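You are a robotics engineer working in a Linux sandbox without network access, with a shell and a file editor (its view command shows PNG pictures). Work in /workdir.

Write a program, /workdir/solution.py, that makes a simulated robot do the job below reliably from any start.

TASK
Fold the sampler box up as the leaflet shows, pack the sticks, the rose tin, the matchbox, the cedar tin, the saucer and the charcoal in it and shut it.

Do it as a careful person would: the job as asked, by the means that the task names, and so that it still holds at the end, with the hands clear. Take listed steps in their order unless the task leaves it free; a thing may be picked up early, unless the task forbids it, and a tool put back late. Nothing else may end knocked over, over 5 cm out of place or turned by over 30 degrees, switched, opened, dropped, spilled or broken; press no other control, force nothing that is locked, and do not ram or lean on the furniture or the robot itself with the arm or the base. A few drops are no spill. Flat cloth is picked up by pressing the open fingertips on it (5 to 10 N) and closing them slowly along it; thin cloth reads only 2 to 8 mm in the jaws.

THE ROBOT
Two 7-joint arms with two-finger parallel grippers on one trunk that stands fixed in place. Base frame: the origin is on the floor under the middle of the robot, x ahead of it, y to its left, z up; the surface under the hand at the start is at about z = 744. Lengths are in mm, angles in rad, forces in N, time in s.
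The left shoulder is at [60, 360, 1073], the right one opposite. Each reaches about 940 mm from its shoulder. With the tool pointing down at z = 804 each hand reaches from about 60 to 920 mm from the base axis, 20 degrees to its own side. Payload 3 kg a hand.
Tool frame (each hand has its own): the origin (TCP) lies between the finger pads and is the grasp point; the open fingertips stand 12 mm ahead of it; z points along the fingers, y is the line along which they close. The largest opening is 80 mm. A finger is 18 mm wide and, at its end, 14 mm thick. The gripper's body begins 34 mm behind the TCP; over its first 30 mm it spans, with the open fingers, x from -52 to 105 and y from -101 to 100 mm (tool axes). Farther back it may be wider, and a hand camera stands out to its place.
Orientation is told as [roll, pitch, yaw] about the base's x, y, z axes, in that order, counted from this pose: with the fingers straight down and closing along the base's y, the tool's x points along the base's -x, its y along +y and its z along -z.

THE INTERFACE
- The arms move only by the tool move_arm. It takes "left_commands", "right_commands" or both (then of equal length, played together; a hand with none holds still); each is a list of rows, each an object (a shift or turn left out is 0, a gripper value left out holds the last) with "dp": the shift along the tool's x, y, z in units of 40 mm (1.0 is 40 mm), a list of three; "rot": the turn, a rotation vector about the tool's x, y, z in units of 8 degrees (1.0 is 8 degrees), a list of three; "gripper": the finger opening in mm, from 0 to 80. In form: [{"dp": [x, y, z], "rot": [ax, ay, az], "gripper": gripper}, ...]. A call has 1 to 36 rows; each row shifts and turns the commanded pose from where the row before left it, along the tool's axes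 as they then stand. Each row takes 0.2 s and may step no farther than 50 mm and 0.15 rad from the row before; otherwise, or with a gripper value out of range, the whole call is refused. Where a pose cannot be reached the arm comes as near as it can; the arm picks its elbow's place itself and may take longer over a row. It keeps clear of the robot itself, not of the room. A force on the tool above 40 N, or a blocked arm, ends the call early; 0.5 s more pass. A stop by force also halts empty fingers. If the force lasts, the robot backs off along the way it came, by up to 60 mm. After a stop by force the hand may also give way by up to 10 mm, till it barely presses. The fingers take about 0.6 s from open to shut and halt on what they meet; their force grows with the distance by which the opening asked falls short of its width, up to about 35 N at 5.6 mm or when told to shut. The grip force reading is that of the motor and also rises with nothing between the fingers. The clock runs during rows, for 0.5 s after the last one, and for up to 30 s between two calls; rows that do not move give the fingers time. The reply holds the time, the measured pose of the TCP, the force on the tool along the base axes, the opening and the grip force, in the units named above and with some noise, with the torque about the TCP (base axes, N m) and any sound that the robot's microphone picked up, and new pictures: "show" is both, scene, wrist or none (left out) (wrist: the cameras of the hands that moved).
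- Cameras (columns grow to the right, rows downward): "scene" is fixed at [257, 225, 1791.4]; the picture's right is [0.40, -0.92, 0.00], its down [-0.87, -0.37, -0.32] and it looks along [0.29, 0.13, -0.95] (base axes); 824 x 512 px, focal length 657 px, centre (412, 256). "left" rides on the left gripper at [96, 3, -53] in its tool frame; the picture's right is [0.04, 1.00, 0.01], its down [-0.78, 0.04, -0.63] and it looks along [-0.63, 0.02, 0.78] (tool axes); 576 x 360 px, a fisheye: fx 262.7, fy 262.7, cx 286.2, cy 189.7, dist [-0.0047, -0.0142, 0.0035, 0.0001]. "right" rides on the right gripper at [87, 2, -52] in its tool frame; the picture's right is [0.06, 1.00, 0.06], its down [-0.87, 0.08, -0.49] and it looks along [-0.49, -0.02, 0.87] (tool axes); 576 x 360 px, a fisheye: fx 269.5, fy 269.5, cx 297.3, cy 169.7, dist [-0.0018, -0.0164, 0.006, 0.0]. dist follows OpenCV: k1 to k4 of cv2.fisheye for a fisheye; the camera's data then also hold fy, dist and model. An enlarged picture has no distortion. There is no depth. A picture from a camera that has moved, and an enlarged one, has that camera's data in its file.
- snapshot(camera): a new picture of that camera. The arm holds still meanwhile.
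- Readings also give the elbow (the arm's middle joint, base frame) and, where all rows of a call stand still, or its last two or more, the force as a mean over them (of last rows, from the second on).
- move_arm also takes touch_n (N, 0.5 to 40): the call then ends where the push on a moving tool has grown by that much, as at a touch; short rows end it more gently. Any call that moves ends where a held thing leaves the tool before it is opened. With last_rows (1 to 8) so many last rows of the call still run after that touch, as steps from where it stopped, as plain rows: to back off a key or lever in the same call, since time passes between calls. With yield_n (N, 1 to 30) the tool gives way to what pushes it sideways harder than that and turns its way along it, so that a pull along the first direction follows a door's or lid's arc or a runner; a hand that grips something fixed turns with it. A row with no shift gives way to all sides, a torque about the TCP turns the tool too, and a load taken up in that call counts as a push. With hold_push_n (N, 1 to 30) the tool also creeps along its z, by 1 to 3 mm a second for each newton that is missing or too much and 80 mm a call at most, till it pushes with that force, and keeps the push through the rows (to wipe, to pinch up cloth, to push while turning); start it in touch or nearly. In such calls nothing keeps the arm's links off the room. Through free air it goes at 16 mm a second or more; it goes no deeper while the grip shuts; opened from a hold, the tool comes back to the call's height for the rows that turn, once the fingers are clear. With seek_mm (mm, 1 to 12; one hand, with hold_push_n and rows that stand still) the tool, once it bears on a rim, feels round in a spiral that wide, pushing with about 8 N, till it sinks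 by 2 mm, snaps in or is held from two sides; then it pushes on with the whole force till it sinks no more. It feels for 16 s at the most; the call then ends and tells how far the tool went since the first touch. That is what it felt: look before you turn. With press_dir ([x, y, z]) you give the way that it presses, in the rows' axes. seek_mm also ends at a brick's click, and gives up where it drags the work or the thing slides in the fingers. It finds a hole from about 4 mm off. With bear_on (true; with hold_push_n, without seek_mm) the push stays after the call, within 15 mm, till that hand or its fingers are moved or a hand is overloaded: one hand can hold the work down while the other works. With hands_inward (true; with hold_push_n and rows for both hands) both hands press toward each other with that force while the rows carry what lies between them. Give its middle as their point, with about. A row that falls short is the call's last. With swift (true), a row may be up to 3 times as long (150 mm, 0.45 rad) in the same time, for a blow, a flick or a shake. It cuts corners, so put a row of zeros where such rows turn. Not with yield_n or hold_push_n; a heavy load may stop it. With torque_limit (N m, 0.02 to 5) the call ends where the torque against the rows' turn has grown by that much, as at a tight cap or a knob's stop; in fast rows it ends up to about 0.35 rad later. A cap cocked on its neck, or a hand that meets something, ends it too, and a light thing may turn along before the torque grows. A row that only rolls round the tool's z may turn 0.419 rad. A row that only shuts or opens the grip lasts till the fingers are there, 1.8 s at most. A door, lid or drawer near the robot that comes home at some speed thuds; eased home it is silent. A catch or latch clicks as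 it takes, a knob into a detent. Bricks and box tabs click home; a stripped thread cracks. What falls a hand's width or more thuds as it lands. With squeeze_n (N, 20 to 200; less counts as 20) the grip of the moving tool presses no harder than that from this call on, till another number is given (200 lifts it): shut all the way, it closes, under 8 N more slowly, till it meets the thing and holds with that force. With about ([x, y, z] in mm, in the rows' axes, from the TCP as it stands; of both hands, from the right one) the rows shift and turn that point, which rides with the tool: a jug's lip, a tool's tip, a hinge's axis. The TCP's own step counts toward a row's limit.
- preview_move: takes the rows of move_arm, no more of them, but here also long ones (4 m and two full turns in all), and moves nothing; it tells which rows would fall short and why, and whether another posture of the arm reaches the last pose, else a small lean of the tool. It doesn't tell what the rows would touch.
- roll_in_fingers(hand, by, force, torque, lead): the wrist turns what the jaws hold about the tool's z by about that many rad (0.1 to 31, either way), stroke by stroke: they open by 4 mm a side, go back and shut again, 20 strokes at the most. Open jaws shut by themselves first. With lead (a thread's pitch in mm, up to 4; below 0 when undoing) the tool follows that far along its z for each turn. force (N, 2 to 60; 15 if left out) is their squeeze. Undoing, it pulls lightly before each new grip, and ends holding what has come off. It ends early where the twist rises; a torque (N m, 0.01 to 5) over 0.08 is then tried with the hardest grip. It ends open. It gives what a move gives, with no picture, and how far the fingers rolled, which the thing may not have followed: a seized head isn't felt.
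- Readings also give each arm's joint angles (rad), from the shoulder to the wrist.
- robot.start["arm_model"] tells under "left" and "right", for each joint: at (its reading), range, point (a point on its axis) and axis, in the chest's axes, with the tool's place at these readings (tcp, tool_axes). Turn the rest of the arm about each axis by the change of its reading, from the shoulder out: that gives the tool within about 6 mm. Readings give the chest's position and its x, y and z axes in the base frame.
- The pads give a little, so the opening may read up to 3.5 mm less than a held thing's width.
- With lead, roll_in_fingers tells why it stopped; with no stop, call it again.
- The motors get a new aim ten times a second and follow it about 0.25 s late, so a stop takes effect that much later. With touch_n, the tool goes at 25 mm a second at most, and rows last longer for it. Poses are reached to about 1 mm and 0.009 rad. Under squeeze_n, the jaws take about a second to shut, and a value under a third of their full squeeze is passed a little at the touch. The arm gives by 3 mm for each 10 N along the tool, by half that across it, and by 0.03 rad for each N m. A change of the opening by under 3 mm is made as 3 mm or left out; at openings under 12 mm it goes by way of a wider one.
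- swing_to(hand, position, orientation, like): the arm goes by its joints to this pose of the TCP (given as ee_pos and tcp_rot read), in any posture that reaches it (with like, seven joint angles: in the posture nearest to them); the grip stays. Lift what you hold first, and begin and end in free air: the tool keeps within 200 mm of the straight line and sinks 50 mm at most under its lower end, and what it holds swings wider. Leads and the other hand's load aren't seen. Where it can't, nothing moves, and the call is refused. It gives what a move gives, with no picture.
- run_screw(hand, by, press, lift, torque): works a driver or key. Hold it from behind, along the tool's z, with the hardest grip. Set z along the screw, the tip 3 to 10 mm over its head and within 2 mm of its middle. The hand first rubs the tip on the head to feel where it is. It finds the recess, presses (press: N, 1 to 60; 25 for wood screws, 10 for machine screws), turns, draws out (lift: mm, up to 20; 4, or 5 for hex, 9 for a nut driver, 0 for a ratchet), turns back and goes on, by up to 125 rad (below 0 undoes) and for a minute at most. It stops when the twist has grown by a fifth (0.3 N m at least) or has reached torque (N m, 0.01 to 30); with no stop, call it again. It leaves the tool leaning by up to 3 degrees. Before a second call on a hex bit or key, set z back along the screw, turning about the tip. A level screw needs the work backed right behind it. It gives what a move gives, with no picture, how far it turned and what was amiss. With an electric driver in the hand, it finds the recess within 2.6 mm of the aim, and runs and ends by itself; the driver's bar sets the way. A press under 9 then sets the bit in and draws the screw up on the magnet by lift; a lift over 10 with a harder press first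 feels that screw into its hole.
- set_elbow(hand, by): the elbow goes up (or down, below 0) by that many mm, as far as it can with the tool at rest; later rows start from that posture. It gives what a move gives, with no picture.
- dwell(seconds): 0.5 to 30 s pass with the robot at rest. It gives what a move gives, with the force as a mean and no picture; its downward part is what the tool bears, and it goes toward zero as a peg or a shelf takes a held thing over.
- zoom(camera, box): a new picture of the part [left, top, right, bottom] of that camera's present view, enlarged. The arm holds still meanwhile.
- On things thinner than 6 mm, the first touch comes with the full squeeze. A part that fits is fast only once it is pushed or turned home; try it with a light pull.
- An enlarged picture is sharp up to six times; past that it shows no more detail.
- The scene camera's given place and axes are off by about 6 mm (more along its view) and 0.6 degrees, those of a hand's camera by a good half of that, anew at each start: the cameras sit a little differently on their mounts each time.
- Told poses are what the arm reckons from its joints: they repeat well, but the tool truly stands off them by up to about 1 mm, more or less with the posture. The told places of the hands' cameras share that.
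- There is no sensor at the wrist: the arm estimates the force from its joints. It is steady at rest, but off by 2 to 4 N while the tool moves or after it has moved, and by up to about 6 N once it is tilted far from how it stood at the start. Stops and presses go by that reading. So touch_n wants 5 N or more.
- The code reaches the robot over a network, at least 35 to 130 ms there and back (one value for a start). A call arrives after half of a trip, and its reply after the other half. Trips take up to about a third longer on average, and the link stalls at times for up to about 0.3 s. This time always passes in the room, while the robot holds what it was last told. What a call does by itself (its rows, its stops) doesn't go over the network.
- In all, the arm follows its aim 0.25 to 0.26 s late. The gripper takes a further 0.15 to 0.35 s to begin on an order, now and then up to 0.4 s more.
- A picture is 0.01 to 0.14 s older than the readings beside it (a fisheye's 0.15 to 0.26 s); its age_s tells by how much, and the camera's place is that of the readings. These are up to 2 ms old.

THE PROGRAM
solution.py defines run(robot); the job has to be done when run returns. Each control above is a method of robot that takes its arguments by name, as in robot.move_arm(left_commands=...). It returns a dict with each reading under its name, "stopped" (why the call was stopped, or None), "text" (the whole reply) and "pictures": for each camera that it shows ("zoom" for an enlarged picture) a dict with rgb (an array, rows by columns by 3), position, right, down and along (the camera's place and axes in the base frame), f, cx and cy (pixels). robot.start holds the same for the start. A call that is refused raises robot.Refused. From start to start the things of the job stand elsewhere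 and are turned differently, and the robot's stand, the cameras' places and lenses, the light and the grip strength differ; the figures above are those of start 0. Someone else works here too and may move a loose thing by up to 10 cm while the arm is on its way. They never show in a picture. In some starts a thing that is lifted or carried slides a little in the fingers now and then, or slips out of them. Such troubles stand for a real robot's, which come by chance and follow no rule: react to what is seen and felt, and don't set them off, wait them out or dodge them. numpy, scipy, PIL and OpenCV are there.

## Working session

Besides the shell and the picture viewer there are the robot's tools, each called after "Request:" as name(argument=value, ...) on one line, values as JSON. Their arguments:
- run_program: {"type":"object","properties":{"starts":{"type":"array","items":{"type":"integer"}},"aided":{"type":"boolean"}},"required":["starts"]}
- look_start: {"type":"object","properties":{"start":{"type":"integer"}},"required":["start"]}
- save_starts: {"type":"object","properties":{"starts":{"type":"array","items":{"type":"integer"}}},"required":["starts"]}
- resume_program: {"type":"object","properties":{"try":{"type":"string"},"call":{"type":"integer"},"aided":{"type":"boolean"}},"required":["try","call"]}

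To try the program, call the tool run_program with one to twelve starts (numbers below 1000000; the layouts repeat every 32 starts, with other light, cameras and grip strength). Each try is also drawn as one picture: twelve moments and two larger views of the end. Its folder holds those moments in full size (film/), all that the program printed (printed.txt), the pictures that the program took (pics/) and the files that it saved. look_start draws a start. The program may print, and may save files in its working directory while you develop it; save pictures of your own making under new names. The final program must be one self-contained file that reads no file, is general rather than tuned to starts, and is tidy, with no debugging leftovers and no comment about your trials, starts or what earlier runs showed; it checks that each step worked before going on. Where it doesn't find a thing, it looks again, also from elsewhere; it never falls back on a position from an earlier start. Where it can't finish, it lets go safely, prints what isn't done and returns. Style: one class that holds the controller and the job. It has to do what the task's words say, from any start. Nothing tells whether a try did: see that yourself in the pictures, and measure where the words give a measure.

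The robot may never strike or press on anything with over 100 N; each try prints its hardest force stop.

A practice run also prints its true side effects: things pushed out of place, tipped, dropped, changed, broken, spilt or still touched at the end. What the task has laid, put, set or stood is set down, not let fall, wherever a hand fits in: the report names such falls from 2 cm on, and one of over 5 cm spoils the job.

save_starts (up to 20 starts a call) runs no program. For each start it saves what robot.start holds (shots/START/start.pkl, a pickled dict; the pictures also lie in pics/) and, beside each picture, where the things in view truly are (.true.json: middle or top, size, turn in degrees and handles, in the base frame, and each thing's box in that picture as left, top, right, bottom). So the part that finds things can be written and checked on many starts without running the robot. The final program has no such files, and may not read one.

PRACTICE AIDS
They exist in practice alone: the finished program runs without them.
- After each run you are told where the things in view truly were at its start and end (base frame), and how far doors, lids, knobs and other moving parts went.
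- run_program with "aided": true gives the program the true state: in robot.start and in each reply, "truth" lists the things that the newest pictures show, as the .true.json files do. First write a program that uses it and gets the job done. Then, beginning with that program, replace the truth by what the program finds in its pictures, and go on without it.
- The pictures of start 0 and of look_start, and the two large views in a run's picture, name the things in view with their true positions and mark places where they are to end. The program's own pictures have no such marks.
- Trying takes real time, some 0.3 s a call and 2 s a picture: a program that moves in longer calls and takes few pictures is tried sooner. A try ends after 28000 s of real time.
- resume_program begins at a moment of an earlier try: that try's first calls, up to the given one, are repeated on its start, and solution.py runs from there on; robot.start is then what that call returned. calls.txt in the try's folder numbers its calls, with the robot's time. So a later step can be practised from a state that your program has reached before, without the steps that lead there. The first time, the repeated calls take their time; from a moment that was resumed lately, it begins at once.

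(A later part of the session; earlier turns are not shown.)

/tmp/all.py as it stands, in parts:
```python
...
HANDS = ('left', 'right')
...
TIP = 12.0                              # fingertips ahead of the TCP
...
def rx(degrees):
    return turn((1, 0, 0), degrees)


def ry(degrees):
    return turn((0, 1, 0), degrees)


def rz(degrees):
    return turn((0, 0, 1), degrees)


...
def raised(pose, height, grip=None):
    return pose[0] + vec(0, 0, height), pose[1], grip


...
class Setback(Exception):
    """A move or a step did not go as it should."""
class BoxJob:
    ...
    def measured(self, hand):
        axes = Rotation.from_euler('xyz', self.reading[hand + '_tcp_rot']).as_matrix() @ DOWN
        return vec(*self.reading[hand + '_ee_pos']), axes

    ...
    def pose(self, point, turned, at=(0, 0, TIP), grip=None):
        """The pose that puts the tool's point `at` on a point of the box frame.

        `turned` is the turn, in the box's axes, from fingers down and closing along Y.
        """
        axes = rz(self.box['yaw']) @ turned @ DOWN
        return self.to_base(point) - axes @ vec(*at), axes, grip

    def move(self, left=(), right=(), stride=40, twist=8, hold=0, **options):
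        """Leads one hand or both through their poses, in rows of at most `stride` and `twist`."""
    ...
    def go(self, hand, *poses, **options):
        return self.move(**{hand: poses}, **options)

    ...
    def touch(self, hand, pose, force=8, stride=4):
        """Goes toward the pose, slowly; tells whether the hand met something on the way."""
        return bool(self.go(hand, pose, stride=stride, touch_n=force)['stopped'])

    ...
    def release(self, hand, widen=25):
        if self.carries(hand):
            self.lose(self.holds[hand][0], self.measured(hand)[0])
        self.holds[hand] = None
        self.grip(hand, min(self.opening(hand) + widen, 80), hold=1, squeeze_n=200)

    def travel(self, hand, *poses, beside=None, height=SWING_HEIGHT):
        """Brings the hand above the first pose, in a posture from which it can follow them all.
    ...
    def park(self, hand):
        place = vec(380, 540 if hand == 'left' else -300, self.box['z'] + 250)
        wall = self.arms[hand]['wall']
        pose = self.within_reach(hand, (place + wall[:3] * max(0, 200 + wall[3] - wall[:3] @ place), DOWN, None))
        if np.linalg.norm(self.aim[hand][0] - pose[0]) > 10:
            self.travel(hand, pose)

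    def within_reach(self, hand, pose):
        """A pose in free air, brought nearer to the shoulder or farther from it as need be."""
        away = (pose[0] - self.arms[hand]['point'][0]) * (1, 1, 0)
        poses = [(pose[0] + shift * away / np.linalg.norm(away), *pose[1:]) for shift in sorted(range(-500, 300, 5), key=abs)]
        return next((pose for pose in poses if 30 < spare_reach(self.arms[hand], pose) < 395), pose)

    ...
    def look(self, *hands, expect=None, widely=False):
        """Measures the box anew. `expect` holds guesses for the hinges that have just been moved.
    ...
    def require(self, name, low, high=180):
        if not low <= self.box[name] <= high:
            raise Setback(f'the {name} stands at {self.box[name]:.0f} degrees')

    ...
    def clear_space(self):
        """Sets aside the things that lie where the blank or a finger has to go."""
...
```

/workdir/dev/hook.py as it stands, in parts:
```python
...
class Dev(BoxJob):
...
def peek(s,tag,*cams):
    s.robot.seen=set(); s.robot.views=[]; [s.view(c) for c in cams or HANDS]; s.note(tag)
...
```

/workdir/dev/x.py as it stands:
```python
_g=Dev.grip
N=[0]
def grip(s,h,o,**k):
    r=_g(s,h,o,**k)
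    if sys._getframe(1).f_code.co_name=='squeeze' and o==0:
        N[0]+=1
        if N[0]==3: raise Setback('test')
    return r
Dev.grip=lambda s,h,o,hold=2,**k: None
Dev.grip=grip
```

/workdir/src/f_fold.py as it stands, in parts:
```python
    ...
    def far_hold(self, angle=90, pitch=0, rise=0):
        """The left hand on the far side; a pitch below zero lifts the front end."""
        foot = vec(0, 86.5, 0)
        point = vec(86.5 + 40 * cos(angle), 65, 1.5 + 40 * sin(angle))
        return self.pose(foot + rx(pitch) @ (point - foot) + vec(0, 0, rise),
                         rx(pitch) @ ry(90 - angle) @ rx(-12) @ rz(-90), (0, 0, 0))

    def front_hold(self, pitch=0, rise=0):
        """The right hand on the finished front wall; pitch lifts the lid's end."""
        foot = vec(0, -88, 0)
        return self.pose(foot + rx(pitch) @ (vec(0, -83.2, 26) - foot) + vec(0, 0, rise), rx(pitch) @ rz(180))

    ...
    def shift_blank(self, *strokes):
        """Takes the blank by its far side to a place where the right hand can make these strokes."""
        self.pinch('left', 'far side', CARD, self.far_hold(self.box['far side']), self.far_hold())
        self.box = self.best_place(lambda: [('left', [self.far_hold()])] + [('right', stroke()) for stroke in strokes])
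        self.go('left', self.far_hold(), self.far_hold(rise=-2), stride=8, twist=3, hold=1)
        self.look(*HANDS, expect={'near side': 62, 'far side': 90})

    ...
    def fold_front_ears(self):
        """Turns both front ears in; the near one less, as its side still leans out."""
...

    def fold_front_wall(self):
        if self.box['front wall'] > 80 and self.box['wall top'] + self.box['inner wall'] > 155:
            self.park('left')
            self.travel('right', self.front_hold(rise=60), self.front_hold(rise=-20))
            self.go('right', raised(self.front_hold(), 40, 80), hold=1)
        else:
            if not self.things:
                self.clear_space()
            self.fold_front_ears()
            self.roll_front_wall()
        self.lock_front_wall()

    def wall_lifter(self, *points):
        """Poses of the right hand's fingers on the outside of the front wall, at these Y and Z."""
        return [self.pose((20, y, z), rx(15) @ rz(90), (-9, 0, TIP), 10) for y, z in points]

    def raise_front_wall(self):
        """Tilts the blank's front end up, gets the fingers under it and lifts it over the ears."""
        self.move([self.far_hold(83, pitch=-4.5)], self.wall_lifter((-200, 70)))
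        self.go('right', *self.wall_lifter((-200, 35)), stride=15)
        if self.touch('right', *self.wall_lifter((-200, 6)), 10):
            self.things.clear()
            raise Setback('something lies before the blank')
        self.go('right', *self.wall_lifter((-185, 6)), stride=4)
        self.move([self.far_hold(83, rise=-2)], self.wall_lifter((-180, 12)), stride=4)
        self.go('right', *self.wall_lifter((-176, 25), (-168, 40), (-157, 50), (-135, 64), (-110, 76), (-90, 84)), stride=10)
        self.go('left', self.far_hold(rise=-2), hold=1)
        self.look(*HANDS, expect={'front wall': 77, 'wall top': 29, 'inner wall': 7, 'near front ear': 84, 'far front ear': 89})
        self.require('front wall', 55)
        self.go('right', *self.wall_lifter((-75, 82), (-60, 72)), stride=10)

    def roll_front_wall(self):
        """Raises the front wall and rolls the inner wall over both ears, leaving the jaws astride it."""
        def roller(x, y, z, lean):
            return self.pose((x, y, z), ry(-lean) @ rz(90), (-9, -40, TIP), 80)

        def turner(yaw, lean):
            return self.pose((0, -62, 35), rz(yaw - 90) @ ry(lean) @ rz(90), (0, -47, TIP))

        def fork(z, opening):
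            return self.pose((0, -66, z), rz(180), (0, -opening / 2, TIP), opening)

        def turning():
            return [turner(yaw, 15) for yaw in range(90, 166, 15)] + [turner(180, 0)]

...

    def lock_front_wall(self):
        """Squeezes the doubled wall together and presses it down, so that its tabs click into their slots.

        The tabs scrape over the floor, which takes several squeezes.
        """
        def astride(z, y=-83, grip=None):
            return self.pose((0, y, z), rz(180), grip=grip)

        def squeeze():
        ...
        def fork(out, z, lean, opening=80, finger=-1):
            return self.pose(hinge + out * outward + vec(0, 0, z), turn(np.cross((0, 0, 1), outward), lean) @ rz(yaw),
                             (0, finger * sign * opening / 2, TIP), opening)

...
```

```bash
cd /workdir && D=$(ls -d runs/* | tail -1); echo $D; sed -n '/SETBACK/,$p' $D/log.txt | grep -v 'travel\|review:[56]\|pinch' | cut -c1-170 | head -60
```

```text
runs/099_start321
!! SETBACK test [('fold_front_wall', 1461), ('lock_front_wall', 1538), ('squeeze', 1530)]
  L #176 setback  err[5.7 -1.8 -0.3] y-0.2 WT=97(76) IW=30(91)
    m #178 let_go:10 l[19 179 164] F[3 0 -2] w28.1 c186
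    m #179 let_go:8 r[0 -81 18] F[-1 1 1] w55.8 c187
    m #180 let_go:10 r[-0 -81 62] F[-2 0 0] w55.7 c186
  L #187 review:7 0.87 mv[6 -3 -0] err[-0.4 -0.7 -0.3] y0.0 FW=47(51) WT=97(53) IW=2(49) NS=76 NFE=73(77) NWg=3(0) FS=71? FFE=81(84)
    m #192 shift_blank:4 l[87 63 30] F[2 0 4] w2.9 c181
  L #194 shift_blank:5 0.89 mv[1 0 0] err[-0.9 -0.3 -0.3] y0.5 FS=90 FFE=81(87)
    m #196 roll_front_wal:24 r[20 -164 35] F[-1 2 3] w9.5 c172
    m #197 roll_front_wal:25 r[21 -71 57] F[-5 -9 6] w9.5 c103
    m #198 roll_front_wal:28 r[-82 -65 43] F[2 -1 4] w80.0 c133
    m #199 roll_front_wal:29 r[-48 -67 42] F[-5 -0 -0] w80.0 c120
    m #200 roll_front_wal:30 r[-46 -60 48] F[-12 -0 24] w78.8 c99
    m #201 roll_front_wal:31 r[3 -110 48] F[-6 -5 24] w78.7 c121
  L #203 roll_front_wal:32 0.92 mv[2 0 0] err[0.3 -1.0 -0.3] y0.0 FW=63 WT=97(46) IW=27(75) NS=91? NFE=90(100) FFE=81(107)
!! SETBACK the front wall stands at 63 degrees [('fold_front_wall', 1460), ('roll_front_wall', 1515), ('require', 1192)]
  L #206 setback  err[0.3 -1.0 -0.3] y0.0
    m #208 let_go:10 r[-2 -110 80] F[-1 1 1] w80.0 c104
    m #209 let_go:8 l[84 61 28] F[3 1 0] w42.9 c103
    m #210 let_go:10 l[85 70 72] F[2 0 -1] w42.9 c131
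  L #217 review:7 0.87 mv[-3 -1 -1] err[0.1 -0.1 -0.3] y-0.2 FW=46(50) WT=97(53) IW=3(49) NS=76 NFE=74(77) FS=71? FFE=81(84)
    m #222 shift_blank:4 l[86 62 30] F[3 1 6] w2.9 c163
  L #224 shift_blank:5 0.84 mv[0 -0 0] err[-0.1 -0.7 -0.3] y-0.3 FS=90 FFE=81(87)
    m #226 roll_front_wal:24 l[86 62 30] F[3 1 7] w2.9 r[20 -164 33] F[-2 -0 -0] w9.7 c171
    m #227 roll_front_wal:25 l[87 65 30] F[3 4 6] w2.9 r[20 -71 57] F[-2 -7 7] w9.7 c102
    m #228 roll_front_wal:28 r[-81 -66 44] F[2 2 6] w80.0 c135
    m #229 roll_front_wal:29 r[-48 -68 42] F[-3 -0 1] w80.0 c123
    m #230 roll_front_wal:30 r[-46 -60 48] F[-12 -0 24] w78.9 c98
    m #231 roll_front_wal:31 r[4 -108 47] F[-2 -2 22] w79.4 c121
  L #233 roll_front_wal:32 0.93 mv[2 0 1] err[0.9 -0.4 -0.3] y-0.0 FW=66 IW=25(69) NS=91? NFE=90 FFE=81(107)
!! SETBACK the front wall stands at 66 degrees [('fold_front_wall', 1460), ('roll_front_wall', 1515), ('require', 1192)]
  L #236 setback  err[0.9 -0.4 -0.3] y-0.0
    m #238 let_go:10 r[-4 -110 80] F[-2 -1 -2] w79.8 c104
    m #239 let_go:8 l[85 61 28] F[3 1 1] w42.9 c104
    m #240 let_go:10 l[85 71 71] F[2 1 -1] w42.9 c133
  L #247 review:7 0.86 mv[-2 -0 -1] err[0.3 -0.8 -0.3] y-0.1 FW=46(50) IW=3(49) NS=77 NFE=74(77) FS=71? FFE=78(84)
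    m #252 shift_blank:4 l[86 63 30] F[3 1 4] w2.9 c165
  L #254 shift_blank:5 0.84 mv[-0 0 -0] err[-0.6 -0.0 -0.3] y-0.1 FS=89 FFE=78(87)
    m #256 roll_front_wal:24 r[20 -164 34] F[-2 -1 1] w9.5 c172
    m #257 roll_front_wal:25 r[21 -72 57] F[-3 -8 4] w9.5 c103
  ! DRIFT #258 r [0.134, 0.658, 0.304, 1.941, 0.131, 0.497, -1.403] pred [1.08, 0.57, -0.56, 2.42, -0.46, -0.15, -0.55] got [1.087, 0.576, -0.539, 2.426, -0.332, -0.173, 
    m #258 roll_front_wal:28 r[-81 -67 44] F[2 0 6] w80.0 c134
    m #259 roll_front_wal:29 r[-48 -68 42] F[-4 -1 1] w80.0 c123
    m #260 roll_front_wal:30 r[-46 -60 48] F[-15 0 24] w78.8 c99
    m #261 roll_front_wal:31 r[4 -110 48] F[-4 -7 24] w78.7 c121
  L #263 roll_front_wal:32 0.90 mv[2 1 1] err[0.0 -0.9 -0.3] y0.3 FW=64 WT=97(47) IW=26(74) NS=90? NFE=90(98) FFE=78(104)
!! SETBACK the front wall stands at 64 degrees [('fold_front_wall', 1460), ('roll_front_wall', 1515), ('require', 1192)]
  L #266 setback  err[0.0 -0.9 -0.3] y0.3
!! FAIL RuntimeError('dev stop') [('attempt', 2089), ('report', 2225)]
  ! q left [-0.38, 1.162, 0.93, 1.639, -0.979, 0.777, -0.59]
  ! q right [-0.026, 0.661, 0.431, 1.984, -0.443, 0.569, -2.531]
  L #269 fail  err[0.0 -0.9 -0.3] y0.3
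```

```bash
cd /workdir && python3 - <<'E'
s=open('src/f_fold.py').read()
a=s.index('    def fold_front_wall(self):'); b=s.index('    def lock_front_wall(self):')
new='''    def fold_front_wall(self):
        folded = self.box['wall top'] + self.box['inner wall']
        if folded > 155 and self.box['front wall'] > 80:
            self.park('left')
            self.travel('right', self.front_hold(rise=60), self.front_hold(rise=-20))
            self.go('right', raised(self.front_hold(), 40, 80), hold=1)
        else:
            if not self.things:
                self.clear_space()
            self.fold_front_ears()
            if folded < 50:
                self.roll_front_wall()
            else:
                self.bring_wall_back()
            self.require('front wall', 78)
            self.release('left')
            self.go('right', *[self.wall_fork(35, opening) for opening in range(round(self.jaws['right']) - 5, 23, -5)],
                    self.wall_fork(20, 24), stride=3)
            self.go('left', self.far_hold(rise=60), self.within_reach('left', self.pose((20, 170, 120), rx(-12) @ rz(-90))))
        self.lock_front_wall()

    def wall_fork(self, z, opening):
        return self.pose((0, -66, z), rz(180), (0, -opening / 2, TIP), opening)

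    def roll_front_wall(self):
        """Raises the front wall and rolls the inner wall over both ears, leaving the jaws astride it."""
        def lifter(y, z):
            return self.pose((20, y, z), rx(15) @ rz(90), (-9, 0, TIP), 10)

        def roller(x, y, z, lean):
            return self.pose((x, y, z), ry(-lean) @ rz(90), (-9, -40, TIP), 80)

        def turner(yaw, lean):
            return self.pose((0, -62, 35), rz(yaw - 90) @ ry(lean) @ rz(90), (0, -47, TIP))

        def turning():
            return [turner(yaw, 15) for yaw in range(90, 166, 15)] + [turner(180, 0)]

        def stroke():
            return [lifter(-200, 70), lifter(-200, 6), lifter(-60, 72), roller(-46, -58, 65, 24), roller(-7, -54, 35, 0),
                    *turning(), self.wall_fork(20, 24)]

        self.shift_blank(stroke)
        self.travel('right', *stroke())
        self.move([self.far_hold(83, pitch=-4.5)], [lifter(-200, 70)])
        self.go('right', lifter(-200, 35), stride=15)
        if self.touch('right', lifter(-200, 6), 10) and self.measured('right')[0][2] > lifter(-200, 12)[0][2]:
            self.things.clear()
            raise Setback('something lies before the blank')
        self.go('right', lifter(-200, 6), lifter(-185, 6), stride=4)
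        self.move([self.far_hold(83, rise=-2)], [lifter(-180, 12)], stride=4)
        self.go('right', *[lifter(*point) for point in ((-176, 25), (-168, 40), (-157, 50), (-135, 64), (-110, 76), (-90, 84))],
                stride=10)
        self.go('left', self.far_hold(rise=-2), hold=1)
        self.look(*HANDS, expect={'front wall': 77, 'wall top': 29, 'inner wall': 7, 'near front ear': 84, 'far front ear': 89})
        self.require('front wall', 55)
        self.go('right', lifter(-75, 82), lifter(-60, 72), stride=10)
        self.jaws['right'] = 80
        self.go('right', roller(-46, -58, 70, 0), roller(-46, -58, 68, 12), roller(-46, -58, 65, 24), stride=10)
        self.go('right', roller(-10, -58, 65, 22), stride=8)
        self.go('right', roller(-7, -50, 54, 12), roller(-7, -52, 44, 4), roller(-7, -54, 35, 0), stride=4, hold=1)
        self.go('right', *turning(), hold=1)
        self.look(*HANDS, expect={'front wall': 90, 'wall top': 97, 'inner wall': 31, 'near side': 90, 'near front ear': 90})

    def bring_wall_back(self):
        """For a rolled wall that has sprung open: one finger stands it up, the other presses the inner wall down."""
        def stroke():
            return [self.pose((0, y, z), rx(lean) @ rz(180), (0, 20, TIP), 40) for y, z, lean in (
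                (-140, 85, 30), (-140, 36, 30), (-121, 34, 30), (-105, 38, 30), (-87, 38, 30), (-87, 36, 15), (-88, 35, 0))]

        self.shift_blank(stroke)
        self.travel('right', *stroke())
        self.go('right', stroke()[0], hold=1)
        self.go('right', *stroke()[1:], stride=5, twist=3, hold=1)
        self.look(*HANDS, expect={'front wall': 90, 'wall top': 97, 'inner wall': 31, 'near side': 88, 'near front ear': 90})

'''
open('src/f_fold.py','w').write(s[:a]+new+s[b:])
E
STOP=fold_back_ears X=dev/x.py MF=1 dev/build 097_start321 142 fold_front_wall
```

```text
(no output)
```

Request:
resume_program(try="097_start321", call=142, aided=true)

```text
start 321: the program ran to its end; ended at 305 s after 64 calls; force stops 1, the hardest at 44 N; side effects: sampler front is still touched; sampler inner is still touched; picture: runs/100_start321/film.png
truly, at the start (base frame, mm): sampler box middle [647.0, -2.0, 736.0], turned 7.0 degrees; sticks middle [604.0, -395.0, 744.0], turned -86.0 degrees; sampler box inside top [647.0, 0.0, 737.0], turned 7.0 degrees; rose tin middle [692.0, -256.0, 745.0], turned -1.0 degrees; matchbox middle [768.0, -254.0, 742.0], turned 21.0 degrees; cedar tin middle [909.0, -230.0, 745.0], turned -18.0 degrees; saucer middle [818.0, -310.0, 743.0], turned 98.0 degrees; charcoal middle [626.0, -246.0, 744.0], turned 111.0 degrees; sampler box left side middle [537.0, -15.0, 736.0], turned to 0.0 degrees (shut 90.0, open 0.0); sampler box left back ear middle [524.0, 95.0, 736.0], turned to 0.0 degrees (shut 90.0, open 0.0); sampler box inner wall middle [667.0, -167.0, 736.0], turned to 0.0 degrees (shut 90.0, open 0.0); sampler box wall top middle [664.0, -140.0, 736.0], turned to -0.0 degrees (shut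 90.0, open 0.0); sampler box left front ear middle [551.0, -127.0, 736.0], turned to -0.0 degrees (shut 90.0, open 0.0); sampler box back wall middle [634.0, 109.0, 736.0], turned to -0.0 degrees (shut 90.0, open 0.0); sampler box left lid wing middle [521.0, 205.0, 736.0], turned to 0.0 degrees (shut 90.0, open 0.0); sampler box front wall middle [661.0, -112.0, 736.0], turned to -0.0 degrees (shut 90.0, open 0.0)
truly, at the end (base frame, mm): sampler box middle [602.0, -5.0, 736.0], turned 5.0 degrees; sticks middle [604.0, -395.0, 744.0], turned -86.0 degrees; sampler box inside top [602.0, -4.0, 737.0], turned 5.0 degrees; rose tin middle [692.0, -256.0, 745.0], turned -1.0 degrees; matchbox middle [768.0, -254.0, 742.0], turned 21.0 degrees; cedar tin middle [909.0, -230.0, 745.0], turned -18.0 degrees; saucer middle [818.0, -310.0, 743.0], turned 98.0 degrees; charcoal middle [610.0, -271.0, 744.0], turned 110.0 degrees; sampler box wall top middle [610.0, -93.0, 787.0], turned to 56.2 degrees (shut 90.0, open 0.0); sampler box inner wall middle [608.0, -67.0, 784.0], turned to 51.7 degrees (shut 90.0, open 0.0); sampler box front wall middle [610.0, -94.0, 760.0], turned to 84.7 degrees (shut 90.0, open 0.0); sampler box right back ear middle [679.0, 113.0, 760.0], turned to -0.1 degrees (shut 90.0, open 0.0); sampler box right side middle [689.0, 2.0, 761.0], turned to 88.4 degrees (shut 90.0, open 0.0); sampler box right front ear middle [668.0, -74.0, 761.0], turned to 107.6 degrees (shut 90.0, open 0.0); sampler box left front ear middle [550.0, -85.0, 761.0], turned to 107.3 degrees (shut 90.0, open 0.0); sampler box back wall middle [592.0, 106.0, 736.0], turned to -0.0 degrees (shut 90.0, open 0.0)
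truly, parts that move: sampler box left side turns from 90 (shut) to 0 (open) degrees: 0 at the start, 0 to 90 on the way, 74.1 at the end; sampler box left back ear turns from 90 (shut) to 0 (open) degrees: 0 at the start, 0 to 0 on the way, 0 at the end; sampler box inner wall turns from 90 (shut) to 0 (open) degrees: 0 at the start, 0 to 80.8 on the way, 51.7 at the end; sampler box wall top turns from 90 (shut) to 0 (open) degrees: -0 at the start, -0 to 99 on the way, 56.2 at the end; sampler box left front ear turns from 90 (shut) to 0 (open) degrees: -0 at the start, -0 to 128.8 on the way, 107.3 at the end; sampler box back wall turns from 90 (shut) to 0 (open) degrees: -0 at the start, -0.1 to 2.5 on the way, -0 at the end; sampler box left lid wing turns from 90 (shut) to 0 (open) degrees: 0 at the start, 0 to 0 on the way, 0 at the end; sampler box front wall turns from 90 (shut) to 0 (open) degrees: -0 at the start, -0 to 91.7 on the way, 84.7 at the end
fold the front wall test
fold the front wall stopped in row 12 (right hand): the force on the tool passed its limit at 44 N (the readings are from after the stop); the commanded pose is now the measured one
```

```bash
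cd /workdir && D=$(ls -d runs/* | tail -1); echo $D; sed -n '/SETBACK/,$p' $D/log.txt | grep -v 'travel\|review:[56]\|pinch\|let_go' | cut -c1-170 | head -50
```

```text
runs/100_start321
!! SETBACK test [('fold_front_wall', 1470), ('lock_front_wall', 1545), ('squeeze', 1537)]
  L #175 setback  err[6.5 -1.4 -0.3] y-0.2 WT=97(86) IW=30(78)
  L #186 review:7 0.88 mv[6 -7 -0] err[0.2 -0.7 -0.3] y-0.1 FW=47(51) WT=97(55) IW=1(43) NS=74 NFE=71(75) NWg=3(0) FS=70? FFE=80(84)
    m #191 shift_blank:4 l[86 62 29] F[3 0 5] w2.9 c179
  L #193 shift_blank:5 0.91 mv[-0 -1 0] err[-0.8 0.2 -0.3] y0.5 FS=89 FFE=80(87)
    m #195 bring_wall_bac:8 r[0 -123 94] F[-1 1 1] w40.0 c149
    m #196 bring_wall_bac:9 r[0 -67 49] F[-13 -7 30] w38.9 c87
  L #198 bring_wall_bac:10 0.73 mv[-1 2 -1] err[0.1 -1.2 -0.3] y0.0 FW=91 IW=0(40) NS=87? NFE=90(128) FFE=81(122)
    m #199 fold_front_wal:15 l[86 62 28] F[2 -0 1] w27.9 r[2 -69 48] F[-11 -6 26] w39.0 c86
    m #200 fold_front_wal:16 r[5 -76 48] F[-0 -0 4] w43.3 c90
!! SETBACK stopped in row 12 (right hand): the force on the tool passed its limit at 44 N (the readings are from after the stop); the commanded pose is now the m [('fold_
  L #203 setback  err[2.1 -0.3 -0.3] y0.0 FW=91(85) IW=0(52) NFE=90(108) FFE=81(108)
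!! FAIL RuntimeError('dev stop') [('attempt', 2096), ('report', 2232)]
  ! q left [-0.368, 1.155, 0.92, 1.635, -0.958, 0.778, -0.602]
  ! q right [0.269, 0.637, 0.199, 1.948, -0.208, 0.562, -2.623]
  L #206 fail  err[2.1 -0.3 -0.3] y0.0
```

```bash
cd /workdir && python3 - <<'E'
s=open('src/f_fold.py').read()
a=s.index('    def bring_wall_back(self):'); b=s.index('    def lock_front_wall(self):')
s=s[:a].rstrip('\n')+'''
        self.require('front wall', 78)
        self.release('left')
        self.go('right', *[fork(35, opening) for opening in range(75, 23, -5)], fork(20, 24), stride=3)
        self.go('left', self.far_hold(rise=60), self.within_reach('left', self.pose((20, 170, 120), rx(-12) @ rz(-90))))

'''+s[b:]
a=s.index('    def fold_front_wall(self):'); b=s.index('    def roll_front_wall(self):')
s=s[:a]+'''    def fold_front_wall(self):
        if self.box['front wall'] > 80 and self.box['wall top'] + self.box['inner wall'] > 155:
            self.park('left')
            self.travel('right', self.front_hold(rise=60), self.front_hold(rise=-20))
            self.go('right', raised(self.front_hold(), 40, 80), hold=1)
        else:
            if not self.things:
                self.clear_space()
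            self.fold_front_ears()
            self.roll_front_wall()
        self.lock_front_wall()

'''+s[b:]
s=s.replace('''        def turning():
''','''        def fork(z, opening):
            return self.pose((0, -66, z), rz(180), (0, -opening / 2, TIP), opening)

        def turning():
''').replace('self.wall_fork(20, 24)]','fork(20, 24)]').replace('''        self.travel('right', *stroke())
        self.move([self.far_hold(83, pitch=-4.5)]''','''        self.travel('right', *stroke())
        if self.box['wall top'] + self.box['inner wall'] > 50:
            self.go('right', lifter(-150, 110), lifter(-30, 105), stride=20)
            self.go('right', lifter(-30, 52), lifter(-100, 44), lifter(-148, 35), lifter(-155, 7), stride=5, hold=10)
            self.go('right', lifter(-150, 90), lifter(-200, 90), stride=20)
        self.move([self.far_hold(83, pitch=-4.5)]''').replace('''leaving the jaws astride it."""
        def lifter''','''leaving the jaws astride it.

        A wall that has been rolled and has sprung open is first pulled flat again.
        """
        def lifter''')
open('src/f_fold.py','w').write(s)
E
STOP=fold_back_ears X=dev/x.py MF=1 dev/build 097_start321 142 fold_front_wall
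```

```text
(no output)
```

Request:
resume_program(try="097_start321", call=142, aided=true)

```text
start 321: the program ran to its end; ended at 312 s after 63 calls; force stops 0; side effects: none; picture: runs/101_start321/film.png
truly, at the start (base frame, mm): sampler box middle [647.0, -2.0, 736.0], turned 7.0 degrees; sticks middle [604.0, -395.0, 744.0], turned -86.0 degrees; sampler box inside top [647.0, 0.0, 737.0], turned 7.0 degrees; rose tin middle [692.0, -256.0, 745.0], turned -1.0 degrees; matchbox middle [768.0, -254.0, 742.0], turned 21.0 degrees; cedar tin middle [909.0, -230.0, 745.0], turned -18.0 degrees; saucer middle [818.0, -310.0, 743.0], turned 98.0 degrees; charcoal middle [626.0, -246.0, 744.0], turned 111.0 degrees; sampler box left side middle [537.0, -15.0, 736.0], turned to 0.0 degrees (shut 90.0, open 0.0); sampler box left back ear middle [524.0, 95.0, 736.0], turned to 0.0 degrees (shut 90.0, open 0.0); sampler box inner wall middle [667.0, -167.0, 736.0], turned to 0.0 degrees (shut 90.0, open 0.0); sampler box wall top middle [664.0, -140.0, 736.0], turned to -0.0 degrees (shut 90.0, open 0.0); sampler box left front ear middle [551.0, -127.0, 736.0], turned to -0.0 degrees (shut 90.0, open 0.0); sampler box back wall middle [634.0, 109.0, 736.0], turned to -0.0 degrees (shut 90.0, open 0.0); sampler box left lid wing middle [521.0, 205.0, 736.0], turned to 0.0 degrees (shut 90.0, open 0.0); sampler box front wall middle [661.0, -112.0, 736.0], turned to -0.0 degrees (shut 90.0, open 0.0)
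truly, at the end (base frame, mm): sampler box middle [609.0, -22.0, 736.0], turned 7.0 degrees; sticks middle [604.0, -395.0, 744.0], turned -86.0 degrees; sampler box inside top [609.0, -20.0, 737.0], turned 7.0 degrees; rose tin middle [692.0, -256.0, 745.0], turned -1.0 degrees; matchbox middle [768.0, -254.0, 742.0], turned 21.0 degrees; cedar tin middle [909.0, -230.0, 745.0], turned -18.0 degrees; saucer middle [818.0, -310.0, 743.0], turned 98.0 degrees; charcoal middle [610.0, -271.0, 744.0], turned 110.0 degrees; sampler box wall top middle [619.0, -105.0, 785.0], turned to 89.3 degrees (shut 90.0, open 0.0); sampler box inner wall middle [619.0, -101.0, 761.0], turned to 89.9 degrees (shut 90.0, open 0.0); sampler box front wall middle [619.0, -108.0, 761.0], turned to 89.4 degrees (shut 90.0, open 0.0); sampler box right front ear middle [676.0, -97.0, 761.0], turned to 89.6 degrees (shut 90.0, open 0.0); sampler box right side middle [695.0, -11.0, 761.0], turned to 89.2 degrees (shut 90.0, open 0.0); sampler box left side middle [523.0, -32.0, 761.0], turned to 89.2 degrees (shut 90.0, open 0.0); sampler box back wall middle [595.0, 89.0, 736.0], turned to -0.0 degrees (shut 90.0, open 0.0); sampler box right back ear middle [681.0, 99.0, 760.0], turned to -0.1 degrees (shut 90.0, open 0.0)
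truly, parts that move: sampler box left side turns from 90 (shut) to 0 (open) degrees: 0 at the start, 0 to 90 on the way, 89.2 at the end; sampler box left back ear turns from 90 (shut) to 0 (open) degrees: 0 at the start, 0 to 0 on the way, 0 at the end; sampler box inner wall turns from 90 (shut) to 0 (open) degrees: 0 at the start, 0 to 107.9 on the way, 89.9 at the end; sampler box wall top turns from 90 (shut) to 0 (open) degrees: -0 at the start, -0 to 98.9 on the way, 89.3 at the end; sampler box left front ear turns from 90 (shut) to 0 (open) degrees: -0 at the start, -0 to 106.8 on the way, 90.8 at the end; sampler box back wall turns from 90 (shut) to 0 (open) degrees: -0 at the start, -0.1 to 2.5 on the way, -0 at the end; sampler box left lid wing turns from 90 (shut) to 0 (open) degrees: 0 at the start, 0 to 0 on the way, 0 at the end; sampler box front wall turns from 90 (shut) to 0 (open) degrees: -0 at the start, -0 to 90.7 on the way, 89.4 at the end
fold the front wall test
```

```bash
cd /workdir && D=$(ls -d runs/* | tail -1); echo $D; sed -n '/SETBACK/,$p' $D/log.txt | grep -v 'travel\|review:[56]\|pinch\|let_go\|squeeze:4' | cut -c1-170 | head -50
```

```text
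runs/101_start321
!! SETBACK test [('fold_front_wall', 1461), ('lock_front_wall', 1535), ('squeeze', 1527)]
  L #176 setback  err[5.9 -1.0 -0.3] y-0.2 WT=97(73) IW=29(97)
  L #187 review:7 0.90 mv[5 1 -0] err[-0.3 0.0 -0.3] y0.1 WT=97(76) IW=86(103) NS=89 NBE=-7(0) FFE=84(90)
    m #190 fold_front_wal:4 r[-0 -83 66] F[-0 -0 3] w80.0 c537
    m #191 lock_front_wal:17 r[0 -82 19] F[0 -0 2] w80.0 c542
    m #192 squeeze:2 r[0 -82 19] F[-0 -0 1] w9.3 c543
  L #194 lock_front_wal:19 0.95 mv[-0 1 0] err[0.1 0.2 -0.3] y-0.2 WT=71(77) IW=110(104) NBE=-2(0)
    m #195 lock_front_wal:20 r[-0 -83 19] F[-0 -0 1] w15.4 c543
    m #196 lock_front_wal:21 r[0 -83 12] F[-0 0 2] w15.4 c545
    m #197 squeeze:2 r[0 -83 12] F[-0 0 2] w9.3 c545
  ! #198 ['heard: click, click']
    m #198 lock_front_wal:23 r[1 -84 6] F[-2 -0 2] w9.3 c546
    m #199 lock_front_wal:24 r[-0 -83 6] F[-1 -1 -0] w13.4 c546
    m #200 lock_front_wal:25 r[1 -83 5] F[-0 -0 4] w13.4 c546
    m #201 lock_front_wal:26 r[-0 -83 13] F[-0 0 1] w30.4 c543
    m #202 lock_front_wal:32 r[0 -84 80] F[-1 1 -0] w30.4 c534
  L #204 lock_front_wal:33 0.92 mv[-1 -1 -0] err[-0.1 0.4 -0.3] y-0.2 WT=90 IW=90 FFE=90
== fold_back_ears MARK 205 143s
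```

```bash
cd /workdir && sed -i 's/N\[0\]==3/N[0]==1/' dev/x.py && STOP=fold_back_ears X=dev/x.py MF=1 dev/build 097_start321 142 fold_front_wall
```

```text
(no output)
```

Request:
resume_program(try="097_start321", call=142, aided=true)

```text
start 321: the program ran to its end; ended at 315 s after 67 calls; force stops 0; side effects: sampler right side is still touched; picture: runs/102_start321/film.png
truly, at the start (base frame, mm): sampler box middle [647.0, -2.0, 736.0], turned 7.0 degrees; sticks middle [604.0, -395.0, 744.0], turned -86.0 degrees; sampler box inside top [647.0, 0.0, 737.0], turned 7.0 degrees; rose tin middle [692.0, -256.0, 745.0], turned -1.0 degrees; matchbox middle [768.0, -254.0, 742.0], turned 21.0 degrees; cedar tin middle [909.0, -230.0, 745.0], turned -18.0 degrees; saucer middle [818.0, -310.0, 743.0], turned 98.0 degrees; charcoal middle [626.0, -246.0, 744.0], turned 111.0 degrees; sampler box left side middle [537.0, -15.0, 736.0], turned to 0.0 degrees (shut 90.0, open 0.0); sampler box left back ear middle [524.0, 95.0, 736.0], turned to 0.0 degrees (shut 90.0, open 0.0); sampler box inner wall middle [667.0, -167.0, 736.0], turned to 0.0 degrees (shut 90.0, open 0.0); sampler box wall top middle [664.0, -140.0, 736.0], turned to -0.0 degrees (shut 90.0, open 0.0); sampler box left front ear middle [551.0, -127.0, 736.0], turned to -0.0 degrees (shut 90.0, open 0.0); sampler box back wall middle [634.0, 109.0, 736.0], turned to -0.0 degrees (shut 90.0, open 0.0); sampler box left lid wing middle [521.0, 205.0, 736.0], turned to 0.0 degrees (shut 90.0, open 0.0); sampler box front wall middle [661.0, -112.0, 736.0], turned to -0.0 degrees (shut 90.0, open 0.0)
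truly, at the end (base frame, mm): sampler box middle [601.0, -6.0, 736.0], turned 5.0 degrees; sampler box inside top [601.0, -4.0, 737.0], turned 5.0 degrees; rose tin middle [712.0, -323.0, 745.0], turned 2.0 degrees; matchbox middle [768.0, -254.0, 742.0], turned 21.0 degrees; cedar tin middle [909.0, -230.0, 745.0], turned -18.0 degrees; sampler box right back ear middle [678.0, 112.0, 760.0], turned to 0.1 degrees (shut 90.0, open 0.0); sampler box right side middle [688.0, 2.0, 761.0], turned to 89.2 degrees (shut 90.0, open 0.0); sampler box right front ear middle [671.0, -96.0, 761.0], turned to 64.1 degrees (shut 90.0, open 0.0); sampler box inner wall middle [616.0, -159.0, 765.0], turned to 32.0 degrees (shut 90.0, open 0.0); sampler box front wall middle [612.0, -117.0, 739.0], turned to 6.6 degrees (shut 90.0, open 0.0); sampler box wall top middle [614.0, -144.0, 743.0], turned to 19.6 degrees (shut 90.0, open 0.0); sampler box back wall middle [591.0, 105.0, 736.0], turned to 0.0 degrees (shut 90.0, open 0.0); sampler box left front ear middle [539.0, -111.0, 768.0], turned to 58.1 degrees (shut 90.0, open 0.0); sampler box right lid wing middle [682.0, 223.0, 736.0], turned to 0.0 degrees (shut 90.0, open 0.0); sampler box left side middle [507.0, -15.0, 759.0], turned to 69.7 degrees (shut 90.0, open 0.0); sampler box lid middle [581.0, 210.0, 736.0], turned to -0.0 degrees (shut 90.0, open 0.0)
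truly, parts that move: sampler box left side turns from 90 (shut) to 0 (open) degrees: 0 at the start, 0 to 90 on the way, 69.7 at the end; sampler box left back ear turns from 90 (shut) to 0 (open) degrees: 0 at the start, 0 to 0 on the way, 0 at the end; sampler box inner wall turns from 90 (shut) to 0 (open) degrees: 0 at the start, 0 to 66.5 on the way, 32 at the end; sampler box wall top turns from 90 (shut) to 0 (open) degrees: -0 at the start, -9.1 to 99 on the way, 19.6 at the end; sampler box left front ear turns from 90 (shut) to 0 (open) degrees: -0 at the start, -0 to 106.3 on the way, 58.1 at the end; sampler box back wall turns from 90 (shut) to 0 (open) degrees: -0 at the start, -0.1 to 2.5 on the way, 0 at the end; sampler box left lid wing turns from 90 (shut) to 0 (open) degrees: 0 at the start, 0 to 0 on the way, 0 at the end; sampler box front wall turns from 90 (shut) to 0 (open) degrees: -0 at the start, -0 to 90.7 on the way, 6.6 at the end
fold the front wall test
fold the front wall the front wall stands at 5 degrees
```

```bash
cd /workdir && D=$(ls -d runs/* | tail -1); echo $D; sed -n '/SETBACK/,$p' $D/log.txt | grep -v 'travel\|review:[56]\|pinch\|let_go\|squeeze:4' | cut -c1-150 | head -50
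```

```text
runs/102_start321
!! SETBACK test [('fold_front_wall', 1461), ('lock_front_wall', 1535), ('squeeze', 1527)]
  L #171 setback  err[6.4 -3.3 -0.3] y-0.3 WT=97(94) IW=30(64)
  L #182 review:7 0.85 mv[6 2 -0] err[-0.5 -0.4 -0.3] y-0.0 FW=48(51) WT=97(55) IW=-7(36) NS=71 NFE=70(73) FS=70? FFE=80(83)
    m #187 shift_blank:4 l[87 62 30] F[2 -0 4] w2.9 c181
  L #189 shift_blank:5 0.89 mv[1 -0 0] err[-0.9 -0.6 -0.3] y0.6 FS=89 FFE=80(87)
    m #191 roll_front_wal:27 r[20 -38 103] F[-2 0 2] w9.9 c94
    m #193 roll_front_wal:28 r[20 -162 6] F[-3 2 6] w9.9 c168
    m #194 roll_front_wal:29 r[20 -207 88] F[-2 2 3] w9.9 c219
    m #195 roll_front_wal:30 l[90 65 32] F[1 -1 2] w2.9 r[20 -207 68] F[-1 -0 0] w9.9 c221
    m #196 roll_front_wal:31 r[20 -207 33] F[-2 1 -1] w9.9 c216
    m #197 roll_front_wal:32 r[20 -207 4] F[-3 0 2] w9.9 c216
    m #198 roll_front_wal:35 r[20 -192 4] F[-2 0 1] w9.9 c204
    m #199 roll_front_wal:36 l[90 62 29] F[2 2 4] w2.9 r[20 -187 10] F[-2 -1 1] w9.9 c187
    m #200 roll_front_wal:37 r[19 -97 83] F[-0 -0 -0] w9.9 c124
    m #201 roll_front_wal:39 l[87 62 30] F[4 1 6] w2.9 c130
  L #203 roll_front_wal:40 0.89 mv[-0 -0 -0] err[0.7 0.4 -0.3] y-0.1 FW=5 WT=29(20) IW=24(32) NFE=58 FFE=64
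!! SETBACK the front wall stands at 5 degrees [('fold_front_wall', 1460), ('roll_front_wall', 1504), ('require', 1192)]
  L #206 setback  err[0.7 0.4 -0.3] y-0.1
!! FAIL RuntimeError('dev stop') [('attempt', 2086), ('report', 2222)]
  ! q left [-0.372, 1.161, 0.925, 1.63, -0.955, 0.782, -0.606]
  ! q right [0.066, 0.59, 0.328, 1.977, 0.147, 0.541, -1.452]
  L #209 fail  err[-0.3 0.5 -0.3] y-0.1
```

```bash
cd /workdir && cat >> dev/x.py <<'E'
_r=Dev.roll_front_wall
def roll(self):
    if self.box['wall top'] + self.box['inner wall'] < 50: return _r(self)
    def P(y,z,lean,o): return self.pose((0, y, z), rx(lean) @ rz(180), (0, o/2, TIP), o)
    def fork(z, opening): return self.pose((0, -66, z), rz(180), (0, -opening / 2, TIP), opening)
    def stroke(): return [P(*a) for a in ((-140, 85, 30,76), (-140, 36, 30,76), (-121, 34, 30,76), (-105, 38, 30,76), (-86, 38, 30,76), (-86, 38, 30,48), (-86, 34, 15,44), (-87, 35, 0,40))]
    self.shift_blank(stroke); S=stroke()
    self.travel('right', *S)
    self.go('right', S[0], hold=1)
    for p in S[1:]:
        self.go('right', p, stride=5, twist=3, hold=1); self.peek('p')
    self.release('left')
    self.go('right', *[fork(35, opening) for opening in range(35, 23, -5)], fork(20, 24), stride=3)
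    self.go('left', self.far_hold(rise=60), self.within_reach('left', self.pose((20, 170, 120), rx(-12) @ rz(-90))))
Dev.roll_front_wall=roll
E
STOP=fold_back_ears X=dev/x.py MF=1 dev/build 097_start321 142 fold_front_wall
```

```text
(no output)
```

Request:
resume_program(try="097_start321", call=142, aided=true)

```text
start 321: the program ran to its end; ended at 334 s after 90 calls; force stops 0; side effects: none; picture: runs/103_start321/film.png
truly, at the start (base frame, mm): sampler box middle [647.0, -2.0, 736.0], turned 7.0 degrees; sticks middle [604.0, -395.0, 744.0], turned -86.0 degrees; sampler box inside top [647.0, 0.0, 737.0], turned 7.0 degrees; rose tin middle [692.0, -256.0, 745.0], turned -1.0 degrees; matchbox middle [768.0, -254.0, 742.0], turned 21.0 degrees; cedar tin middle [909.0, -230.0, 745.0], turned -18.0 degrees; saucer middle [818.0, -310.0, 743.0], turned 98.0 degrees; charcoal middle [626.0, -246.0, 744.0], turned 111.0 degrees; sampler box left side middle [537.0, -15.0, 736.0], turned to 0.0 degrees (shut 90.0, open 0.0); sampler box left back ear middle [524.0, 95.0, 736.0], turned to 0.0 degrees (shut 90.0, open 0.0); sampler box inner wall middle [667.0, -167.0, 736.0], turned to 0.0 degrees (shut 90.0, open 0.0); sampler box wall top middle [664.0, -140.0, 736.0], turned to -0.0 degrees (shut 90.0, open 0.0); sampler box left front ear middle [551.0, -127.0, 736.0], turned to -0.0 degrees (shut 90.0, open 0.0); sampler box back wall middle [634.0, 109.0, 736.0], turned to -0.0 degrees (shut 90.0, open 0.0); sampler box left lid wing middle [521.0, 205.0, 736.0], turned to 0.0 degrees (shut 90.0, open 0.0); sampler box front wall middle [661.0, -112.0, 736.0], turned to -0.0 degrees (shut 90.0, open 0.0)
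truly, at the end (base frame, mm): sampler box middle [600.0, -3.0, 736.0], turned 5.0 degrees; sticks middle [604.0, -395.0, 744.0], turned -86.0 degrees; sampler box inside top [600.0, -1.0, 737.0], turned 5.0 degrees; rose tin middle [692.0, -256.0, 745.0], turned -1.0 degrees; matchbox middle [768.0, -254.0, 742.0], turned 21.0 degrees; cedar tin middle [909.0, -230.0, 745.0], turned -18.0 degrees; saucer middle [818.0, -310.0, 743.0], turned 98.0 degrees; charcoal middle [610.0, -271.0, 744.0], turned 110.0 degrees; sampler box wall top middle [607.0, -86.0, 785.0], turned to 84.2 degrees (shut 90.0, open 0.0); sampler box inner wall middle [606.0, -82.0, 761.0], turned to 94.9 degrees (shut 90.0, open 0.0); sampler box front wall middle [607.0, -89.0, 761.0], turned to 89.4 degrees (shut 90.0, open 0.0); sampler box right front ear middle [664.0, -81.0, 761.0], turned to 89.6 degrees (shut 90.0, open 0.0); sampler box right side middle [686.0, 4.0, 761.0], turned to 88.9 degrees (shut 90.0, open 0.0); sampler box left side middle [513.0, -10.0, 761.0], turned to 88.9 degrees (shut 90.0, open 0.0); sampler box right back ear middle [677.0, 115.0, 760.0], turned to -0.1 degrees (shut 90.0, open 0.0); sampler box lid middle [582.0, 214.0, 736.0], turned to 0.0 degrees (shut 90.0, open 0.0)
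truly, parts that move: sampler box left side turns from 90 (shut) to 0 (open) degrees: 0 at the start, 0 to 90 on the way, 88.9 at the end; sampler box left back ear turns from 90 (shut) to 0 (open) degrees: 0 at the start, 0 to 0 on the way, 0 at the end; sampler box inner wall turns from 90 (shut) to 0 (open) degrees: 0 at the start, 0 to 108 on the way, 94.9 at the end; sampler box wall top turns from 90 (shut) to 0 (open) degrees: -0 at the start, -0 to 99 on the way, 84.2 at the end; sampler box left front ear turns from 90 (shut) to 0 (open) degrees: -0 at the start, -0 to 110.5 on the way, 89.9 at the end; sampler box back wall turns from 90 (shut) to 0 (open) degrees: -0 at the start, -2.3 to 2.5 on the way, -0 at the end; sampler box left lid wing turns from 90 (shut) to 0 (open) degrees: 0 at the start, 0 to 0 on the way, 0 at the end; sampler box front wall turns from 90 (shut) to 0 (open) degrees: -0 at the start, -0 to 90.7 on the way, 89.4 at the end
fold the front wall test
```

```bash
cd /workdir && D=$(ls -d runs/* | tail -1); echo $D; sed -n '/SETBACK/,$p' $D/log.txt | grep -v 'travel\|review:[56]\|pinch\|let_go\|squeeze:4' | cut -c1-150 | head -50
```

```text
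runs/103_start321
!! SETBACK test [('fold_front_wall', 1461), ('lock_front_wall', 1535), ('squeeze', 1527)]
  L #172 setback  err[6.7 -2.4 -0.3] y-0.3 WT=97(91) IW=29(70)
  L #183 review:7 0.85 mv[6 4 -0] err[0.2 0.1 -0.3] y-0.3 FW=48(51) WT=97(55) IW=-4(38) NS=72 NFE=69(74) FS=70? FFE=82(83)
    m #188 shift_blank:4 l[86 62 30] F[3 -2 4] w2.9 c182
  L #190 shift_blank:5 0.87 mv[-0 -1 0] err[-0.8 -0.4 -0.3] y-0.3 FS=89 FFE=82(87)
    m #192 roll:7 r[-0 -107 104] F[-2 -1 4] w75.7 c133
    m #193 roll:9 r[-0 -107 56] F[-3 1 2] w75.7 c144
  L #195 p  err[-0.8 -0.4 -0.3] y-0.3
    m #196 roll:9 r[-0 -88 54] F[-2 -1 2] w75.7 c127
  L #198 p  err[-0.8 -0.4 -0.3] y-0.3
    m #199 roll:9 r[-0 -72 58] F[-3 -2 2] w76.1 c112
  L #201 p  err[-0.7 0.6 -0.3] y-0.3 FW=48(65) WT=97(50) NFE=69(83)
    m #202 roll:9 r[0 -54 59] F[-3 -3 2] w76.3 c97
  L #204 p  err[-0.6 1.6 -0.3] y-0.3 FW=48(88) WT=97(44) IW=-6(33) NFE=69(110)
    m #205 roll:9 l[87 64 30] F[4 3 5] w2.9 r[0 -65 52] F[-2 -1 4] w55.2 c109
  L #207 p  err[-0.5 2.6 -0.3] y-0.3 FW=48(82) WT=97(30) IW=-6(56) NFE=69(100)
    m #208 roll:9 r[1 -67 45] F[-4 -4 12] w51.1 c95
  L #210 p  err[-0.6 1.6 -0.3] y-0.3 WT=97(35) IW=-6(66) NS=71(81) NFE=69(104)
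    m #211 roll:9 r[0 -67 39] F[-1 -4 8] w49.4 c87
  L #213 p  err[-0.6 1.6 -0.3] y-0.3 WT=97(44) IW=-6(71) NS=71(85) NFE=69(88)
    m #214 roll:10 l[87 64 30] F[4 -0 1] w27.9 r[0 -67 39] F[-1 -3 8] w49.3 c88
    m #215 roll:11 r[-0 -78 20] F[-2 -0 2] w31.8 c97
    m #216 roll:12 l[19 170 120] F[3 0 -0] w27.9 c161
    m #218 lock_front_wal:17 r[0 -80 18] F[-3 -0 0] w24.8 c163
    m #218 lock_front_wal:17 r[0 -80 18] F[-3 -0 0] w24.8 c163
    m #219 squeeze:2 r[0 -81 18] F[-3 -1 0] w10.4 c163
  L #221 lock_front_wal:19 0.51 mv[-2 4 -0] err[-0.0 -2.0 2.7] y-0.0 TILT2 FW=50(90) WT=71 IW=101(108) NS=71(88) FFE=82(90)
    m #222 lock_front_wal:20 r[2 -84 18] F[-3 -1 0] w15.3 c163
    m #223 lock_front_wal:21 r[0 -83 13] F[-1 1 2] w15.3 c162
    m #224 squeeze:2 r[0 -83 12] F[-0 -2 -1] w9.3 c161
  ! #225 ['heard: click, click']
    m #225 lock_front_wal:23 r[1 -83 8] F[-1 0 2] w9.3 c163
    m #226 lock_front_wal:24 r[0 -82 8] F[-2 -1 1] w13.4 c161
    m #227 lock_front_wal:25 r[0 -82 6] F[-1 -1 0] w13.4 c163
    m #228 lock_front_wal:26 r[-1 -84 14] F[-1 1 2] w30.4 c162
    m #229 lock_front_wal:32 r[-0 -84 80] F[-1 -1 0] w30.4 c179
  L #231 lock_front_wal:33 0.82 mv[2 -1 -0] err[-0.7 0.7 -0.3] y0.3 FW=90 WT=90(84) IW=90(95) NS=90 NFE=90? FFE=90
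== fold_back_ears MARK 232 181s
```

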